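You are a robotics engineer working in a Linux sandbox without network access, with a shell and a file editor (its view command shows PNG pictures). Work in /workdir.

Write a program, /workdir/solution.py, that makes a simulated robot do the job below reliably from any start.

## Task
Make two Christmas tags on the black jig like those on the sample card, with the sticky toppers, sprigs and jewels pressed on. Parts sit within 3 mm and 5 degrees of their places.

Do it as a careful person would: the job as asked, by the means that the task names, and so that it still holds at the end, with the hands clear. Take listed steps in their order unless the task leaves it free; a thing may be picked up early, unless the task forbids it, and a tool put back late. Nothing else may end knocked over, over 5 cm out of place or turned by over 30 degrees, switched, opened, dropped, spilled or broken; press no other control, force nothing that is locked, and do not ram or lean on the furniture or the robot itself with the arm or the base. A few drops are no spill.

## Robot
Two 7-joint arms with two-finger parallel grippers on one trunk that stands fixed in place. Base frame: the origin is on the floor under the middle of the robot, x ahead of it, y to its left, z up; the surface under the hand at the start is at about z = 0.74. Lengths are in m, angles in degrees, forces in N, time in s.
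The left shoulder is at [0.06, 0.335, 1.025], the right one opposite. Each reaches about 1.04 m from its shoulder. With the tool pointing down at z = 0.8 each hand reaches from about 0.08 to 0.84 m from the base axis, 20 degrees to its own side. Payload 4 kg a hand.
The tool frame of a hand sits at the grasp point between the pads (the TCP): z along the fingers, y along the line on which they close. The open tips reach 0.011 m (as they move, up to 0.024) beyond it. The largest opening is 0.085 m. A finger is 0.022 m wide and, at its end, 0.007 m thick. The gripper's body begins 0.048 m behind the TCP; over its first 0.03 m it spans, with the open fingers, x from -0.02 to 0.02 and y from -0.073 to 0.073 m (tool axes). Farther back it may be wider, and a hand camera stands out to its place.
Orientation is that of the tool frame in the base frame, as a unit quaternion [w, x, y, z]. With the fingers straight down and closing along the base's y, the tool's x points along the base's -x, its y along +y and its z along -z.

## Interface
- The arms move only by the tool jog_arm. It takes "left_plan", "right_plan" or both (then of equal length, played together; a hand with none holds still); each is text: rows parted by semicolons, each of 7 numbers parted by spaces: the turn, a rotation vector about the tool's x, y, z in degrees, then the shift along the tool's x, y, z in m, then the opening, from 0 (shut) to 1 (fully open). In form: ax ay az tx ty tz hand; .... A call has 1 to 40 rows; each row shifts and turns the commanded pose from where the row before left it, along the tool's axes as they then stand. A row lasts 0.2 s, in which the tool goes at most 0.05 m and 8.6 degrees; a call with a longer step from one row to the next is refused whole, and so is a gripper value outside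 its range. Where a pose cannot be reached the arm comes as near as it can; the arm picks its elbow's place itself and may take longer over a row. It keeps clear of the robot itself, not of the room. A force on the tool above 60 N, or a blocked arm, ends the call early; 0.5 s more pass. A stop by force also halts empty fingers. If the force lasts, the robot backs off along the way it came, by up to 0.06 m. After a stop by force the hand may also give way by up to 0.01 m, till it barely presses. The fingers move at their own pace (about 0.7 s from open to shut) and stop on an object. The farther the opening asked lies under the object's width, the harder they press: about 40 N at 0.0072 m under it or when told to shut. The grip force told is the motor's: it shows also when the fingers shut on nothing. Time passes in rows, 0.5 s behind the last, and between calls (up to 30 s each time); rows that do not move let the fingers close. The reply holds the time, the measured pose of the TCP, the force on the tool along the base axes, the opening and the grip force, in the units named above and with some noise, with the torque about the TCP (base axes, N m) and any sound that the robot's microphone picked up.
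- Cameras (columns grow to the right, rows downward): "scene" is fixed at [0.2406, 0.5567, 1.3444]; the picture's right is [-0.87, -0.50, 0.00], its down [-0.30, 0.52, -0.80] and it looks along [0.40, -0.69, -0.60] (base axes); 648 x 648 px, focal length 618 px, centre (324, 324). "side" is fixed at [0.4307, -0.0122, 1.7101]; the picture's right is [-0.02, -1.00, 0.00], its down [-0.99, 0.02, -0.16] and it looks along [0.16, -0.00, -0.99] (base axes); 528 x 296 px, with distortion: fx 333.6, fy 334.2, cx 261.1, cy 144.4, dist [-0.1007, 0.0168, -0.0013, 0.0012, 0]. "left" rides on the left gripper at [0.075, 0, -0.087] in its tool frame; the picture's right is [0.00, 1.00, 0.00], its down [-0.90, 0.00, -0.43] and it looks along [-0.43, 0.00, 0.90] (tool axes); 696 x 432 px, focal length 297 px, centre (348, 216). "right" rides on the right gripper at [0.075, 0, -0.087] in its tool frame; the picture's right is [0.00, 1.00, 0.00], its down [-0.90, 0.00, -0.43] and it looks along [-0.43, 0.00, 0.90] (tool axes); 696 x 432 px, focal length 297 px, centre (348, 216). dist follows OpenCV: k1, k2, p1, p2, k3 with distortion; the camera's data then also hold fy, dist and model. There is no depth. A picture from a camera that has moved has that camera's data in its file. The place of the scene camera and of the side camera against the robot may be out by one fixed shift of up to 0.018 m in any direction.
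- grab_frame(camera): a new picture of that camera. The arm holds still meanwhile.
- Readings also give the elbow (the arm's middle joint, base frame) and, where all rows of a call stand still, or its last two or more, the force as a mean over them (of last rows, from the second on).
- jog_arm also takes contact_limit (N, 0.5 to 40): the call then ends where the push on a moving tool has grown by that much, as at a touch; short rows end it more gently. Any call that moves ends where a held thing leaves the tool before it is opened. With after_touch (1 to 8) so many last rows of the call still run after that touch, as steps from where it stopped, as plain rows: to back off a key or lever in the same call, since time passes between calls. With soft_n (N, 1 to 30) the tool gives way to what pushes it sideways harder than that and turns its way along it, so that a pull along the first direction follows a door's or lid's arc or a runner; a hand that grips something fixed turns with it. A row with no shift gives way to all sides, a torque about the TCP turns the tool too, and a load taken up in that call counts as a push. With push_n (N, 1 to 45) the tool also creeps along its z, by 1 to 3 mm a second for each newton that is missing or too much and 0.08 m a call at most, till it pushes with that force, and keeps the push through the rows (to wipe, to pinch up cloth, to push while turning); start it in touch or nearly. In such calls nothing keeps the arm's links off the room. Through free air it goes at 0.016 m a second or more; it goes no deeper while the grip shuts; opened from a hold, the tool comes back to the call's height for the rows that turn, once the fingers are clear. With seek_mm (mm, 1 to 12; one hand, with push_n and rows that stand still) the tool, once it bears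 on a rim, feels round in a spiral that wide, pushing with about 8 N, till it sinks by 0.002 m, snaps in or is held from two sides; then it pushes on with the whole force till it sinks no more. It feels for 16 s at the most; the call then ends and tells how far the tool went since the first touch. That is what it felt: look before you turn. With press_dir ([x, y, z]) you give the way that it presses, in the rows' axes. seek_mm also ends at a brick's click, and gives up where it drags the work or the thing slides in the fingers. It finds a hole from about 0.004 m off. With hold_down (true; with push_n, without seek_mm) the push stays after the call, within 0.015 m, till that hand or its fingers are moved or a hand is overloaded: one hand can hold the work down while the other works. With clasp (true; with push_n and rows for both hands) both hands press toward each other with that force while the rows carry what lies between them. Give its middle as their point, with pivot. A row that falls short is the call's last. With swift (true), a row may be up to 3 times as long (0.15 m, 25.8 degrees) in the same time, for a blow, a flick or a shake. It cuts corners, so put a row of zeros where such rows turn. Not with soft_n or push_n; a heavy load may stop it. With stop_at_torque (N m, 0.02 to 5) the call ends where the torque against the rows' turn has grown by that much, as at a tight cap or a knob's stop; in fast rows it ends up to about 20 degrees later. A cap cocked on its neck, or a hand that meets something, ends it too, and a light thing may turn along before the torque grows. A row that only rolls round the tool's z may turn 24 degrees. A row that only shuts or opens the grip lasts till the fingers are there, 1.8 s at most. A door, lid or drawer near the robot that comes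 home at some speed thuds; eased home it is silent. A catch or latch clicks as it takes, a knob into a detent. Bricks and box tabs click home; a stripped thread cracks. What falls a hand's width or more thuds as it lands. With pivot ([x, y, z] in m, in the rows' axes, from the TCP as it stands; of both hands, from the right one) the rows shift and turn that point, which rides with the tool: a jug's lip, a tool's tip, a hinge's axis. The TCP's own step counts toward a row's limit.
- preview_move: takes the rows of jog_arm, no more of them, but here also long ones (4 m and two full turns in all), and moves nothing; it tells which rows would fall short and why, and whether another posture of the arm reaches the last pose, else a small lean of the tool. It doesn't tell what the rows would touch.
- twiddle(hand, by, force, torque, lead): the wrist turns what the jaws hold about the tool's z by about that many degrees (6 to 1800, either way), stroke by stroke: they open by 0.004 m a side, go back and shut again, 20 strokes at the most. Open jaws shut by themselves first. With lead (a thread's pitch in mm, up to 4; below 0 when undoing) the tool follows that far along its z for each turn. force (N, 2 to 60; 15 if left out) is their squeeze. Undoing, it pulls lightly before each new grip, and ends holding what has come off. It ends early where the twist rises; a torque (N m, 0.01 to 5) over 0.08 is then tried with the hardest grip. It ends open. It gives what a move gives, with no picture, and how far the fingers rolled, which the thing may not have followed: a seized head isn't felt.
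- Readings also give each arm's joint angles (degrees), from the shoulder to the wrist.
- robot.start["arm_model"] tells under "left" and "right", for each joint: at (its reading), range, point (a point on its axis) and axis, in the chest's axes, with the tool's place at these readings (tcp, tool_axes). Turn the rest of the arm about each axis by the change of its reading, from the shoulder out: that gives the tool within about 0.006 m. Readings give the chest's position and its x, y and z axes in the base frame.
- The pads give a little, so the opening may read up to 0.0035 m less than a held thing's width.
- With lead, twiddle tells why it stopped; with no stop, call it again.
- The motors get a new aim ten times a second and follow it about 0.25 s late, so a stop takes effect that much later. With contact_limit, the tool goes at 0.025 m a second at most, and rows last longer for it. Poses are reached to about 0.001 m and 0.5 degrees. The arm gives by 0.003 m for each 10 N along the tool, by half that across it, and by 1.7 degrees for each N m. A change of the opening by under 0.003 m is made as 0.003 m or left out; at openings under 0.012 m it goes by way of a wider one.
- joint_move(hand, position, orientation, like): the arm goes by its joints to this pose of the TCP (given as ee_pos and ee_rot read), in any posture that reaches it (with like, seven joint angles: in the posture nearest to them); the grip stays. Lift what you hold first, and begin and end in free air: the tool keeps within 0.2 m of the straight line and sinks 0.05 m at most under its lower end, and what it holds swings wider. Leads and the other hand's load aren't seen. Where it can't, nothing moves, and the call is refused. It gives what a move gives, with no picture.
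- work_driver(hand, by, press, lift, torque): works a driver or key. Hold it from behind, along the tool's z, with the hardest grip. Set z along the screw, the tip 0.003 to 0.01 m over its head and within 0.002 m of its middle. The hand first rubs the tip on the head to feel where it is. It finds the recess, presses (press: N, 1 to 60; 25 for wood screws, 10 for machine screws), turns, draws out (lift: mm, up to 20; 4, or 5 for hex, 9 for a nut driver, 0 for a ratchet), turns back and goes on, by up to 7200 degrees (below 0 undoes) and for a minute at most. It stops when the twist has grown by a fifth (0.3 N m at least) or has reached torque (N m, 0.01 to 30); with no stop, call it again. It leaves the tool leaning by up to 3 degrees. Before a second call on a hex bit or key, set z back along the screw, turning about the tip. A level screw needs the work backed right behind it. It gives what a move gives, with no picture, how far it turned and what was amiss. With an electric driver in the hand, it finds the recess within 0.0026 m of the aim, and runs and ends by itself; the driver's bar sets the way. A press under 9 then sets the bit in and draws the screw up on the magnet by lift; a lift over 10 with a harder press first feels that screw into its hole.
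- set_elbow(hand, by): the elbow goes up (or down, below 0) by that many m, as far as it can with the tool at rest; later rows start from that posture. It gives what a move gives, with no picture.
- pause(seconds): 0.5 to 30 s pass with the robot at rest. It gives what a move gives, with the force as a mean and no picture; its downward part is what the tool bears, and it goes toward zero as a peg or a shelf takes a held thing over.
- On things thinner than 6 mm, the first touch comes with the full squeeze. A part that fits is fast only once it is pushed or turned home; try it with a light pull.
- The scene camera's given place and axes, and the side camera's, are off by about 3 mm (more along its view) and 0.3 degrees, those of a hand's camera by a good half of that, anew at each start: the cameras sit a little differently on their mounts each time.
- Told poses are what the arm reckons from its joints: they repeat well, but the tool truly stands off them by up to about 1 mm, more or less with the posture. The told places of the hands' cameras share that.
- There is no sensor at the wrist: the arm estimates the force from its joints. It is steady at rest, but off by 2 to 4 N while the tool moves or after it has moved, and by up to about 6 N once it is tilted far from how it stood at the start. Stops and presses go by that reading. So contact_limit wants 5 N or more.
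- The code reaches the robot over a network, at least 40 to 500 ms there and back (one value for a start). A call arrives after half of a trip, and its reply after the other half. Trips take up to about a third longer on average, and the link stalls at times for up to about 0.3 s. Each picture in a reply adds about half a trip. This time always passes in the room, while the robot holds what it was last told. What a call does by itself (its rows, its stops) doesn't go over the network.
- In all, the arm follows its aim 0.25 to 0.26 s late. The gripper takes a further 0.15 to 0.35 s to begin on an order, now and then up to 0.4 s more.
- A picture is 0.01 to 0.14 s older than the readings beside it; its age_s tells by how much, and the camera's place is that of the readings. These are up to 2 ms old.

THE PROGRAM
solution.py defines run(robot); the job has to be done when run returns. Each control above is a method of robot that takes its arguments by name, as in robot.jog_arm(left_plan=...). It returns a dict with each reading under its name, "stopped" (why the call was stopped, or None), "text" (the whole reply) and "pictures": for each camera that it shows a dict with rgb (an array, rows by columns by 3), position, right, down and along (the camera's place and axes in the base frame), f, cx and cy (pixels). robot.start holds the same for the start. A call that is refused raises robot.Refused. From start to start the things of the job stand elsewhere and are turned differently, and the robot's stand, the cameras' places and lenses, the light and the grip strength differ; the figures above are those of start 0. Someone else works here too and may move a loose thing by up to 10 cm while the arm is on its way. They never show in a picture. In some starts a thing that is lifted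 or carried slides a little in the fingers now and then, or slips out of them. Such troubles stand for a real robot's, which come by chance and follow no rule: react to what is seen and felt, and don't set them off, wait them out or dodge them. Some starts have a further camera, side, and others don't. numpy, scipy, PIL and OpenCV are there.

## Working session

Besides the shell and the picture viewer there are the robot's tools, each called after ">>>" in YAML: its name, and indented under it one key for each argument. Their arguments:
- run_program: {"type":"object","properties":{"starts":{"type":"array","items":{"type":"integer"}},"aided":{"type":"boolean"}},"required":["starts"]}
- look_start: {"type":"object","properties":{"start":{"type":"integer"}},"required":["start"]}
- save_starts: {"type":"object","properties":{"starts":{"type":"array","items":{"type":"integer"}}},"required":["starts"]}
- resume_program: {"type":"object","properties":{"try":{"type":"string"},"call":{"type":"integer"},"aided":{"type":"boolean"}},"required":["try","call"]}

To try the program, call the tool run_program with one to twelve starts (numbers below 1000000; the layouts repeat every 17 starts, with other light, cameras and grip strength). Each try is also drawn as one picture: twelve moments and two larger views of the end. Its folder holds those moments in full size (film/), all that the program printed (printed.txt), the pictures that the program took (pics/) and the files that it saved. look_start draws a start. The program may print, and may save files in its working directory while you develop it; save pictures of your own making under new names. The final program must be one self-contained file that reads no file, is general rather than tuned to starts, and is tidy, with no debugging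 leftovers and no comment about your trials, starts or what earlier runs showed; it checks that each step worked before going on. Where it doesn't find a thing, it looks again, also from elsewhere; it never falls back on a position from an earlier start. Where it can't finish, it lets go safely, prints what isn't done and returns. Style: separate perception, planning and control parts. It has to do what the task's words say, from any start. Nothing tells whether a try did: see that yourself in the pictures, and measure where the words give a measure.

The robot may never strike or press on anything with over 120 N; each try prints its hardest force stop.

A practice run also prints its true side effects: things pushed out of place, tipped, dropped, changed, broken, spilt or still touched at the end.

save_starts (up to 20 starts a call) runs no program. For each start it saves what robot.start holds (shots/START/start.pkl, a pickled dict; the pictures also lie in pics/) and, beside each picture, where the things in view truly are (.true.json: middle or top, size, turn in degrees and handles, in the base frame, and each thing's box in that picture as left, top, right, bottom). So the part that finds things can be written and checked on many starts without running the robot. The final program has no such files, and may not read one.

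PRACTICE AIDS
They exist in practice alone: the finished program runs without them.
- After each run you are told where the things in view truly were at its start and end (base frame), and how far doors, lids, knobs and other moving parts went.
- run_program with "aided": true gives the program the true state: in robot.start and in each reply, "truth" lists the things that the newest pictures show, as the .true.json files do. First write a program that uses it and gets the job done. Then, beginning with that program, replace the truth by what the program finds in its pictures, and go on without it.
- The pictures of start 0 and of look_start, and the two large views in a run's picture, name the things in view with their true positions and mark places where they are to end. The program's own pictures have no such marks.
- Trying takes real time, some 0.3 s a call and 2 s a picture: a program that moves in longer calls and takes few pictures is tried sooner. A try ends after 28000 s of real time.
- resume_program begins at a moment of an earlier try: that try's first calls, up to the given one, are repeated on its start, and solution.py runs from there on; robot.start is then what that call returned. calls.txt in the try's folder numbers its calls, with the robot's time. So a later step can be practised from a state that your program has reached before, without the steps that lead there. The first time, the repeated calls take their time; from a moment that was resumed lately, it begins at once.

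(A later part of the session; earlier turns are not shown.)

```bash
cd /workdir && wc -l src/*.py && cat src/a_head.py src/d_planning.py src/e_control.py
```

```text
  108 src/a_head.py
  133 src/b_perception.py
  498 src/c_models.py
  215 src/d_planning.py
  254 src/e_control.py
  459 src/f_job.py
 1667 total
"""Make two Christmas tags on the jig, like those on the sample card.

The hand cameras find the jig, the sample and the loose parts by matching drawings of them.
The places of the trimmings are read off the sample. The tags go on the jig's pins, then the
sprigs, toppers and jewels are set on them and pressed down, as the leaflet shows.

A pose of a flat thing is [x, y, z of its underside, yaw in radians] in the base frame.
A thing's own x runs toward the tag's hole. Drawings are in mm, all else is in m.
"""
import itertools
from contextlib import suppress
from dataclasses import dataclass

import cv2
import numpy as np
from scipy import ndimage
from scipy.interpolate import CubicSpline
from scipy.spatial import cKDTree
from scipy.spatial.transform import Rotation

MM = 0.001
UP = np.array([0.0, 0.0, 1.0])

# The arms and grippers.
SHOULDER = np.array([0.06, 0.335, 1.025])
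WRIST_TO_TCP = 0.3095
WRIST_REACH = 0.721
ELBOW_OUT = [-45, 28, -62, 98, 25, 75, 125]
SQUEEZE = 4.5 * MM
MAX_OPENING = 85 * MM
FINGER_HALF_WIDTH = 11 * MM
FINGER_THICKNESS = 7.5 * MM

# Each hand's heights are shifted so that the table lies at TABLE. The others count from there.
TABLE = 0.74
CARD_TOP = 2 * MM
PAD_TOP = 16 * MM
PEDESTAL_TOP = 22 * MM

# The jig: two pads, each with a pin for the tag's hole and two guide pins (x, y, radius).
PAD_OFFSET = 43 * MM
PAD_PINS = MM * np.array([(45, 0, 2.3), (-47, 32.2, 2.5), (-47, -32.2, 2.5)])

PLACE_TOLERANCE = 3 * MM
TURN_TOLERANCE = np.radians(5)


class Trouble(Exception):
    """A step did not work."""


# --------------------------------------------------------------------------------------
# Geometry
# --------------------------------------------------------------------------------------

def wrap(angle):
    return (angle + np.pi) % (2 * np.pi) - np.pi


def turn(yaw):
    cos, sin = np.cos(yaw), np.sin(yaw)
    return np.array([[cos, -sin, 0], [sin, cos, 0], [0, 0, 1]])


def compose(frame, local):
    """The pose that lies at local within frame."""
    return np.r_[frame[:3] + turn(frame[3]) @ np.asarray(local[:3], float), wrap(frame[3] + local[3])]


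def relative(frame, pose):
    """Where pose lies within frame."""
    return np.r_[turn(-frame[3]) @ (pose[:3] - frame[:3]), wrap(pose[3] - frame[3])]


def inverse(pose):
    return relative(pose, np.zeros(4))


def spread(poses, points):
    """Points (n, 3) of a thing, for each of its poses (k, 4), in the base frame: (k, n, 3)."""
    poses = np.atleast_2d(poses)[:, None, :]
    cos, sin = np.cos(poses[..., 3]), np.sin(poses[..., 3])
    x, y, z = points.T
    return np.stack([poses[..., 0] + cos * x - sin * y, poses[..., 1] + sin * x + cos * y,
                     poses[..., 2] + z], axis=-1)


def apart(first, second):
    """Horizontal distance between two poses or points."""
    return float(np.hypot(first[0] - second[0], first[1] - second[1]))


def misfit(error):
    """The size of a pose error as a share of what the task allows."""
    return max(np.hypot(error[0], error[1]) / PLACE_TOLERANCE, abs(error[3]) / TURN_TOLERANCE)


def tip_reach(opening):
    """How far the fingertips stand out beyond the TCP."""
    return MM * np.interp(opening / MM, [0, 12, 22, 35, 50, 58, 70, 85],
                          [24.0, 24.2, 23.9, 23.2, 21.0, 19.4, 16.3, 10.7])


def tip_drop(opening, pitch):
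    """How far the fingertips' lowest corner lies under the TCP."""
    return tip_reach(opening) * np.cos(pitch) + FINGER_HALF_WIDTH * abs(np.sin(pitch))


# --------------------------------------------------------------------------------------
# Planning
# --------------------------------------------------------------------------------------

@dataclass(frozen=True)
class Part:
    """A kind of part and how it may be handled."""
    shape: Shape
    step: int     # the leaflet's step in which it is put on
    holds: tuple  # (yaw of the hand, middle of the contact along the pad, allowed shifts of the pad)
    wall: float   # height of the sides that the pads can bear on
    clearance: float = 1.1 * MM  # of the fingertips over its underside, to keep them off the glue


def holds(*rows):
    """Holds in degrees and mm, each also with the hand turned half round."""
    return tuple((np.radians(yaw + half), sign * middle * MM, tuple(MM * np.array(shifts)))
                 for yaw, middle, shifts in rows for half, sign in ((0, 1), (180, -1)))


TAG_HOLDS = holds((0, 0, (0, -12, 12, -24, 24)))
TOPPER_HOLDS = holds((0, 10, (0,)))
SPRIG_SHIFTS = (0, -2, 2, -4, 4, -6, 6)
JEWEL_HOLDS = holds(*((yaw, 0, SPRIG_SHIFTS) for yaw in range(-90, 90, 9)))

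TAGS = [Part(shape, 2, TAG_HOLDS, 2 * MM, -6 * MM) for shape in (BURGUNDY_TAG, RAINBOW_TAG)]

# What goes on each tag, in an order that leaves room for the fingers.
TRIMMINGS = {
    RAINBOW_TAG: [Part(BERRY_SPRIG, 3, holds((90, -2, (0,)), (0, 0, SPRIG_SHIFTS)), 3.8 * MM),
                  Part(FIR_SPRIG, 3, holds((0, 0, SPRIG_SHIFTS)), 3.8 * MM),
                  Part(WHITE_TOPPER, 3, TOPPER_HOLDS, 4.2 * MM),
                  Part(SILVER_JEWEL, 4, JEWEL_HOLDS, Jewel.WALL)],
    BURGUNDY_TAG: [Part(GOLD_TOPPER, 3, TOPPER_HOLDS, 4.2 * MM),
                   *3 * [Part(GOLD_JEWEL, 4, JEWEL_HOLDS, Jewel.WALL)]],
}

APPROACH_GAP = 3.5 * MM
RELEASE_GAP = 1.8 * MM
DODGE = 0.7 * MM
LEAST_OVERLAP = 1.9 * MM   # of a pad and the side that it bears on
PEDESTAL_ROOM = 6 * MM     # for the fingertips under the edge of a part on its pedestal
REACH_MARGIN = MM * np.array([4, 0, 20, 0])
CROWN_OPENING = 9 * MM     # of the fingers that press on the slopes of a jewel
PITCHES = np.radians([0, *(sign * size for size in (3, 6, 9, 12, 15, 18, 21, 24) for sign in (1, -1))])


@dataclass
class Grip:
    """How a thing is held: the TCP's pose in the thing's frame, the hand's pitch, and the width held."""
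    pose: np.ndarray
    pitch: float
    width: float

    @property
    def clearance(self):
        """The height of the fingertips' lowest corner over the thing's underside."""
        return self.pose[2] - tip_drop(self.width, self.pitch)

    @property
    def depth(self):
        """How far the fingertips stand out under the thing."""
        return max(-self.clearance, 0)


@dataclass
class Transfer:
    """A way to take a part and to lay it."""
    grip: Grip
    spin: float         # the turn that a jewel is taken to have when gripped
    offset: np.ndarray  # from the part's place, to make room for the fingers
    gap: float          # between each finger and the part on the way down to it


def tool_axes(yaw, pitch):
    """Fingers down; at yaw 0 they close along y and a pitch leans their tips forward."""
    cos, sin = np.cos(pitch), np.sin(pitch)
    return turn(yaw) @ np.array([[-cos, 0, sin], [0, 1, 0], [-sin, 0, -cos]])


def beyond_reach(side, pose, pitch):
    """The level vector by which pose lies beyond the reach of the left (1) or right (-1) arm."""
    wrist = pose[:3] - WRIST_TO_TCP * tool_axes(pose[3], pitch)[:, 2] - SHOULDER * [1, side, 1]
    out = np.hypot(wrist[0], wrist[1])
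    return wrist * [1, 1, 0] * max(1 - np.sqrt(WRIST_REACH ** 2 - wrist[2] ** 2) / out, 0)


def least_pitch(side, pose):
    """The smallest pitch that brings the hand as near to pose as any does."""
    pitches = np.radians([0, 5, -5, 10, -10, 15, -15, 20, -20, 25, -25])
    return min(pitches, key=lambda pitch: np.linalg.norm(beyond_reach(side, pose, pitch)) + 0.08 * abs(pitch))


def bearing(side, point):
    """The direction in which an arm stretches to reach point."""
    return np.arctan2(point[1] - side * SHOULDER[1], point[0] - SHOULDER[0])


def unwound(side, yaw):
    """The yaw on the one turn that this arm's wrist has: mostly to its own side."""
    return side * (wrap(side * yaw - np.radians(125)) + np.radians(125))


def easy_yaw(side, point):
    """A yaw that looks ahead and keeps the wrist off its stop."""
    return side * max(side * bearing(side, point) + np.radians(12), 0)


def awkwardness(side, tcp):
    """A cost for turning the hand far from ahead, or toward the wrist's stop."""
    past_stop = side * (bearing(side, tcp) - unwound(side, tcp[3]))
    return 0.5 * unwound(side, tcp[3]) ** 2 + 25 * max(past_stop, 0)


def make_grip(part, yaw, middle, shift, pitch, room):
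    """The grip on a part with this much room under it, or None where the pads would not get enough of it."""
    outline = part.shape.outline @ turn(yaw)[:2, :2]
    across = outline[np.abs(outline[:, 0] - middle - shift) < FINGER_HALF_WIDTH, 1]
    slope = np.sin(pitch)
    highest = part.wall - LEAST_OVERLAP + shift * slope - FINGER_HALF_WIDTH * abs(slope)
    if highest < -room:
        return None
    tip_height = np.clip(part.clearance, -room, highest) + FINGER_HALF_WIDTH * abs(slope)
    tip = np.array([middle + shift, (across.max() + across.min()) / 2, tip_height])
    tcp = tip - tip_reach(np.ptp(across)) * np.array([slope, 0, -np.cos(pitch)])
    return Grip(np.r_[turn(yaw) @ tcp, yaw], pitch, np.ptp(across))


def finger_room(tcp, grip, gap, obstacles):
    """How far each finger, opened by gap, stays from obstacles (n, 2); below 0 where it meets them."""
    local = (obstacles - tcp[:2]) @ turn(tcp[3])[:2, :2]
    along = np.abs(local[:, :1] - (tip_reach(grip.width) - 3 * MM) * np.sin(grip.pitch)) - FINGER_HALF_WIDTH
    half = (FINGER_THICKNESS + gap) / 2
    across = np.abs(local[:, 1:] * [1, -1] - grip.width / 2 - half) - half
    outside = np.hypot(np.maximum(along, 0), np.maximum(across, 0))
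    return np.min(outside + np.minimum(np.maximum(along, across), 0), axis=0, initial=np.inf)


def finger_middles(tcp, opening):
    """The spots (2, 2) under the middles of the two fingers."""
    return np.array([compose(tcp, [0, side * (opening + FINGER_THICKNESS) / 2, 0, 0])[:2] for side in (-1, 1)])


def crowding(tcp, grip, gap, obstacles):
    """A cost for fingers that come near obstacles."""
    return float(np.sum(np.maximum(3.5 - finger_room(tcp, grip, gap, obstacles) / MM, 0) ** 2))


def pin_footprints(pad):
    rims = np.vstack([circle_edges(pin[:2], pin[2], 0, 12)[:, :3] for pin in PAD_PINS])
    return spread(pad, rims)[0, :, :2]


def reachable_grip(part, side, ends, hold, room):
    """The most upright grip of this hold with which the arm reaches the part at all of ends."""
    for pitch in PITCHES:
        grip = make_grip(part, *hold, pitch, room)
        if grip and not any(beyond_reach(side, compose(end, grip.pose) + REACH_MARGIN, pitch).any() for end in ends):
            return grip
    return None


def plan_transfers(part, side, source, target, near_source, near_target, raised):
    """Ways for an arm to take a part from source to target past obstacles, best first.
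    raised tells that the part lies on its pedestal, with room under its edges."""
    near_source, near_target = (points[np.linalg.norm(points - pose[:2], axis=1) < 0.06]
                                for points, pose in ((near_source, source), (near_target, target)))
    plans = []
    for (yaw, middle, shifts), spin in itertools.product(part.holds, range(part.shape.symmetry)):
        spun = source + [0, 0, 0, 2 * np.pi * spin / part.shape.symmetry]
        for shift in shifts:
            grip = reachable_grip(part, side, (spun, target), (yaw, middle, shift), PEDESTAL_ROOM * raised)
            if grip is None:
                continue
            taking = compose(spun, grip.pose)
            room = finger_room(taking, grip, 0, near_source).min()
            gap = np.clip(room - 1 * MM, RELEASE_GAP, APPROACH_GAP)
            cost = (30 * abs(grip.pitch) + 0.5 * abs(shift) / MM + 5 * max(part.clearance - grip.clearance, 0) / MM
                    + 2 * (spin != 0) + awkwardness(side, taking) + crowding(taking, grip, APPROACH_GAP, near_source))
            for dodge in (0, -DODGE, DODGE):
                offset = np.r_[turn(yaw) @ [0, dodge, 0], 0]
                laying = compose(compose(target, offset), grip.pose)
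                extra = 2 * (dodge != 0) + awkwardness(side, laying) + crowding(laying, grip, RELEASE_GAP, near_target)
                plans.append((cost + extra, Transfer(grip, spun[3] - source[3], offset, gap)))
    return [plan for _, plan in sorted(plans, key=lambda item: item[0])]


def make_touch(shape, yaw, shift, pitch):
    """How the fingertips bear on a laid part: shut on a flat top, or astride a jewel's crown,
    which does not cling to them as a flat top may."""
    if isinstance(shape, Jewel):
        opening, edge = CROWN_OPENING, -shift
        height = np.interp(opening / 2, *shape.profile[:0:-1].T)
    else:
        opening, edge, height = 0, np.sign(pitch) * FINGER_HALF_WIDTH, shape.height
    tcp = height * UP - tool_axes(yaw, pitch) @ [edge, 0, tip_reach(opening)]
    return Grip(np.r_[tcp, yaw], pitch, opening)


def plan_press(shape, side, pose, obstacles):
    """The best way for an arm to press on a part that lies at pose among obstacles, or None."""
    obstacles = obstacles[np.linalg.norm(obstacles - pose[:2], axis=1) < 0.04]
    options = []
    for yaw, shift in itertools.product(np.radians(range(0, 360, 15)), MM * np.array([0, -2.5, 2.5, -5, 5])):
        touches = (make_touch(shape, yaw, shift, pitch) for pitch in PITCHES)
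        touch = next((touch for touch in touches
                      if not beyond_reach(side, compose(pose, touch.pose) + REACH_MARGIN, touch.pitch).any()), None)
        if touch:
            tcp = compose(pose, touch.pose)
            overhang = max(2 * FINGER_HALF_WIDTH + 8 * MM - np.ptp(shape.outline @ turn(yaw)[:2, 0]), 0)
            options.append((30 * abs(touch.pitch) + (0.5 * abs(shift) + overhang) / MM + awkwardness(side, tcp)
                            + crowding(tcp, touch, 0, obstacles), touch))
    return min(options, key=lambda option: option[0], default=(0, None))[1]


# --------------------------------------------------------------------------------------
# Control
# --------------------------------------------------------------------------------------

OVERSHOOT = 6 * MM  # how far past a surface a hand aims so as to feel it


class Arm:
    """One arm with its gripper and camera. side is 1 for the left and -1 for the right."""
    ROWS_PER_CALL = 40
    ROW_TURN = np.radians(8)
    CLEAR_HEIGHT = TABLE + 0.085
    TOUCH = 6.0
    GIVE = 0.72 * MM  # the aim runs ahead of the tool by this for each newton
    PUSH_LEAN = 0.28  # a push that is aimed straight down also drives outward from the shoulder

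    def __init__(self, robot, side):
        self.robot, self.side = robot, side
        self.name = "left" if side > 0 else "right"
        self.height_error = 0.0
        self.mount_error = np.zeros(3)
        self.gains = np.ones(3)
        self.reading = robot.start
        self.aim = self.tool
        self.opening = MAX_OPENING
        self.held_width = None
        self.taken_at = None
        self.strain = np.zeros(4)

    @property
    def tool(self):
        """The measured place and axes of the TCP."""
        w, x, y, z = self.reading[self.name + "_ee_rot"]
        place = np.array(self.reading[self.name + "_ee_pos"]) - self.height_error * UP
        return place, Rotation.from_quat([x, y, z, w]).as_matrix()

    @staticmethod
    def _stance(tool):
        """Pose and pitch for a place and axes."""
        place, axes = tool
        return np.r_[place, np.arctan2(-axes[0, 1], axes[1, 1])], -np.arcsin(axes[2, 0])

    @property
    def pose(self):
        return self._stance(self.tool)[0]

    @property
    def pitch(self):
        return self._stance(self.aim)[1]

    @property
    def width(self):
        return self.reading[self.name + "_grip_width"]

    @property
    def upward_force(self):
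        return self.reading[self.name + "_wrist_force"][2]

    @property
    def tip_height(self):
        pose, pitch = self._stance(self.tool)
        return pose[2] - tip_drop(self.width, pitch)

    def _path(self, stops, step):
        """Places and axes, a row apart, from the aim through stops, each a pose and a pitch."""
        path, (pose, pitch) = [], self._stance(self.aim)
        here = np.r_[pose[:3], unwound(self.side, pose[3]), pitch]
        for pose, pitch in stops:
            there = np.r_[pose[:3], unwound(self.side, pose[3]), pitch]
            count = max(np.linalg.norm(there[:3] - here[:3]) / step, np.linalg.norm(there[3:] - here[3:]) / self.ROW_TURN)
            for point in np.linspace(here, there, int(count) + 2)[1:]:
                path.append((point[:3] - beyond_reach(self.side, point[:4], point[4]), tool_axes(*point[3:])))
            here = there
        return path

    def _plan(self, path):
        rows = []
        for (start, axes), (end, end_axes) in zip([self.aim] + path, path):
            spin = Rotation.from_matrix(axes.T @ end_axes).as_rotvec(degrees=True)
            rows.append(" ".join(f"{value:.6f}" for value in (*spin, *(end - start) @ axes, self.opening / MAX_OPENING)))
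        return {self.name + "_plan": ";".join(rows)}

    def _play(self, path, **options):
        """Run a path. Returns why it was stopped, or None."""
        stopped = None
        for first in range(0, len(path), self.ROWS_PER_CALL):
            piece = path[first:first + self.ROWS_PER_CALL]
            self.reading = self.robot.jog_arm(**self._plan(piece), **options)
            stopped = self.reading["stopped"]
            self.aim = self.tool if stopped else piece[-1]
            if stopped:
                break
        if self.held_width is not None and not self.holding():
            raise Trouble("it slipped from the fingers")
        return stopped

    def move(self, *stops, step=0.03):
        """Go through stops in free air and come to rest."""
        for allowed in (2.5 * MM, 5 * MM):
            path = self._path(stops, step)
            stopped = self._play(path + path[-1:])
            miss = np.linalg.norm(self.tool[0] - path[-1][0])
            if not stopped and miss < allowed:
                return
            self.aim, stops = self.tool, stops[-1:]
            if stopped or miss > 10 * MM:
                break
        raise Trouble(f"the {self.name} arm did not get there ({stopped or 'it fell short'})")

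    def shift(self, by, step, force=TOUCH):
        """Shift and turn the aim gently. Returns whether this force stopped the hand."""
        aim, pitch = self._stance(self.aim)
        return bool(self._play(self._path([(aim + by, pitch)], step), contact_limit=force))

    def can_reach(self, stops):
        path = self._path(stops, 0.1)
        path = path[::-(len(path) // self.ROWS_PER_CALL + 1)][::-1]
        return "fall short" not in self.robot.preview_move(**self._plan(path))["text"]

    def route(self, pose, pitch, height=CLEAR_HEIGHT):
        """Stops that lead up to height, across, and down to pose."""
        here, own_pitch = self._stance(self.aim)
        stops = [(np.r_[here[:2], height, here[3]], own_pitch)] if here[2] < height - 1 * MM else []
        if pose[2] < height:
            stops.append((np.r_[pose[:2], height, pose[3]], pitch))
        return stops + [(pose, pitch)]

    def travel(self, pose, opening=None):
        """Take the empty hand to pose, as upright as its reach allows."""
        self.rise_to(self.CLEAR_HEIGHT)
        self.opening = self.opening if opening is None else opening
        self.move(*self.route(pose, least_pitch(self.side, pose)))

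    def rise_to(self, z, step=0.015):
        pose, pitch = self._stance(self.aim)
        if pose[2] < z - 1 * MM:
            self.move((np.r_[pose[:2], z, pose[3]], pitch), step=step)

    def settle(self, pose, tolerance=0.4 * MM):
        """Nudge the aim till the measured pose is at pose, or something is in the way."""
        for gain in (1.0, 0.7, 0.7, 0.7):
            error = np.r_[(pose - self.pose)[:3], wrap(pose[3] - self.pose[3])]
            if np.abs(error[:3]).max() < tolerance and abs(error[3]) < np.radians(0.6):
                return
            if self.shift(gain * error, 2 * MM):
                return

    def feel_down(self, z, step=1 * MM):
        """Lower the TCP toward z. Returns whether something stopped it."""
        return self.shift(np.array([0, 0, z - self.pose[2], 0]), step)

    def glide(self, *shifts):
        """Shift the aim slowly by each of these in turn, whatever the hand feels."""
        aim, pitch = self._stance(self.aim)
        path = self._path([(aim + shift, pitch) for shift in np.cumsum(shifts, axis=0)], 1.5 * MM)
        self._play(path + path[-1:])

    def bear_down(self, z, force):
        """Lower the TCP to z, where it meets a thing, and stay pushing on that with about this force."""
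        way = np.r_[turn(bearing(self.side, self.pose)) @ [-self.PUSH_LEAN, 0, -1], 0]
        unloaded, missing, gap = self.upward_force, force, self.pose[2] - z
        for _ in range(3):
            self.glide([0, 0, -gap, 0], missing * self.GIVE * way)
            self.strain = self.strain + missing * self.GIVE * way
            missing, gap = force - (self.upward_force - unloaded), 0
            if missing < force / 4:
                return
        self.ease_off(0.01)
        raise Trouble("nothing was felt under the fingers")

    def rock(self, angle, edge):
        """Pitch the hand about the line across its fingertips that lies edge from their middle."""
        aim, pitch = self._stance(self.aim)
        pivot = np.array([np.sign(angle) * edge, 0, tip_reach(self.width)])
        stops = [(aim + np.r_[(self.aim[1] - tool_axes(aim[3], other)) @ pivot, 0], other)
                 for other in np.linspace(pitch, pitch + angle, 6)[1:]]
        if not beyond_reach(self.side, *stops[-1]).any():
            self._play(self._path(stops, 3 * MM))

    def ease_off(self, height):
        """Take back the push and rise by height."""
        strain, self.strain = self.strain, np.zeros(4)
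        self.glide(-strain, [0, 0, height, 0])

    def wiggle(self, angle=np.radians(5)):
        """Turn the hand to and fro, which loosens a held thing that is stuck down."""
        aim, pitch = self._stance(self.aim)
        self._play(self._path([(aim + [0, 0, 0.5 * MM, yaw], pitch) for yaw in (angle, angle, -angle, -angle, 0)], 2 * MM))

    def set_opening(self, opening):
        self.opening = float(np.clip(opening, 0, MAX_OPENING))
        self._play([self.aim])

    def grasp(self, width):
        """Close on a thing of this width. Returns whether one is held; if not, the fingers are open again."""
        opening = self.opening
        self.set_opening(width - SQUEEZE)
        if abs(self.width - width) < 3 * MM and self.holding():
            self.held_width, self.taken_at = self.width, self.pose
            return True
        self.set_opening(opening)
        return False

    def holding(self):
        return self.width > self.opening + 1 * MM and self.reading[self.name + "_grip_force"] > 4

    def release(self, gap=RELEASE_GAP):
        if self.held_width is not None:
            opening, self.held_width = self.held_width + 2 * gap, None
            self.set_opening(opening)

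    def carry_back(self):
        """Bring the held thing back over where it was taken."""
        above = self.taken_at + [0, 0, 0.01, 0]
        self.move(*self.route(above, self.pitch, max(above[2], self.pose[2]) + 0.015), step=0.02)
        self.settle(above)

    def set_down(self):
        self.feel_down(TABLE + tip_reach(self.width) - OVERSHOOT, step=2 * MM)

    def look(self):
        picture = dict(self.robot.grab_frame(camera=self.name)["pictures"][self.name])
        picture["position"] = np.array(picture["position"]) - self.height_error * UP
        return View(picture, self.tool, self.width, self.mount_error, self.gains)

    def look_from(self, pose):
        self.travel(pose, MAX_OPENING)
        return self.look()

    def set_height(self, error):
        """Take in that the arm's heights read this much too high."""
        self.height_error += error
        self.aim = (self.aim[0] - error * UP, self.aim[1])

    @property
    def parking(self):
        return np.array([0.42, 0.38 * self.side, 1.0, np.radians(40) * self.side])

    def park(self):
        if apart(self.pose, self.parking) > 0.02:
            self.travel(self.parking)

    def unfold(self):
        """Go to the parking place in the elbow-out posture that unwound() counts on."""
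        axes = tool_axes(self.parking[3], 0)
        x, y, z, w = Rotation.from_matrix(axes).as_quat()
        try:
            self.reading = self.robot.joint_move(hand=self.name, position=self.parking[:3].tolist(),
                                                 orientation=[w, x, y, z], like=ELBOW_OUT)
            self.aim = self.tool
        except self.robot.Refused:
            self.park()
```

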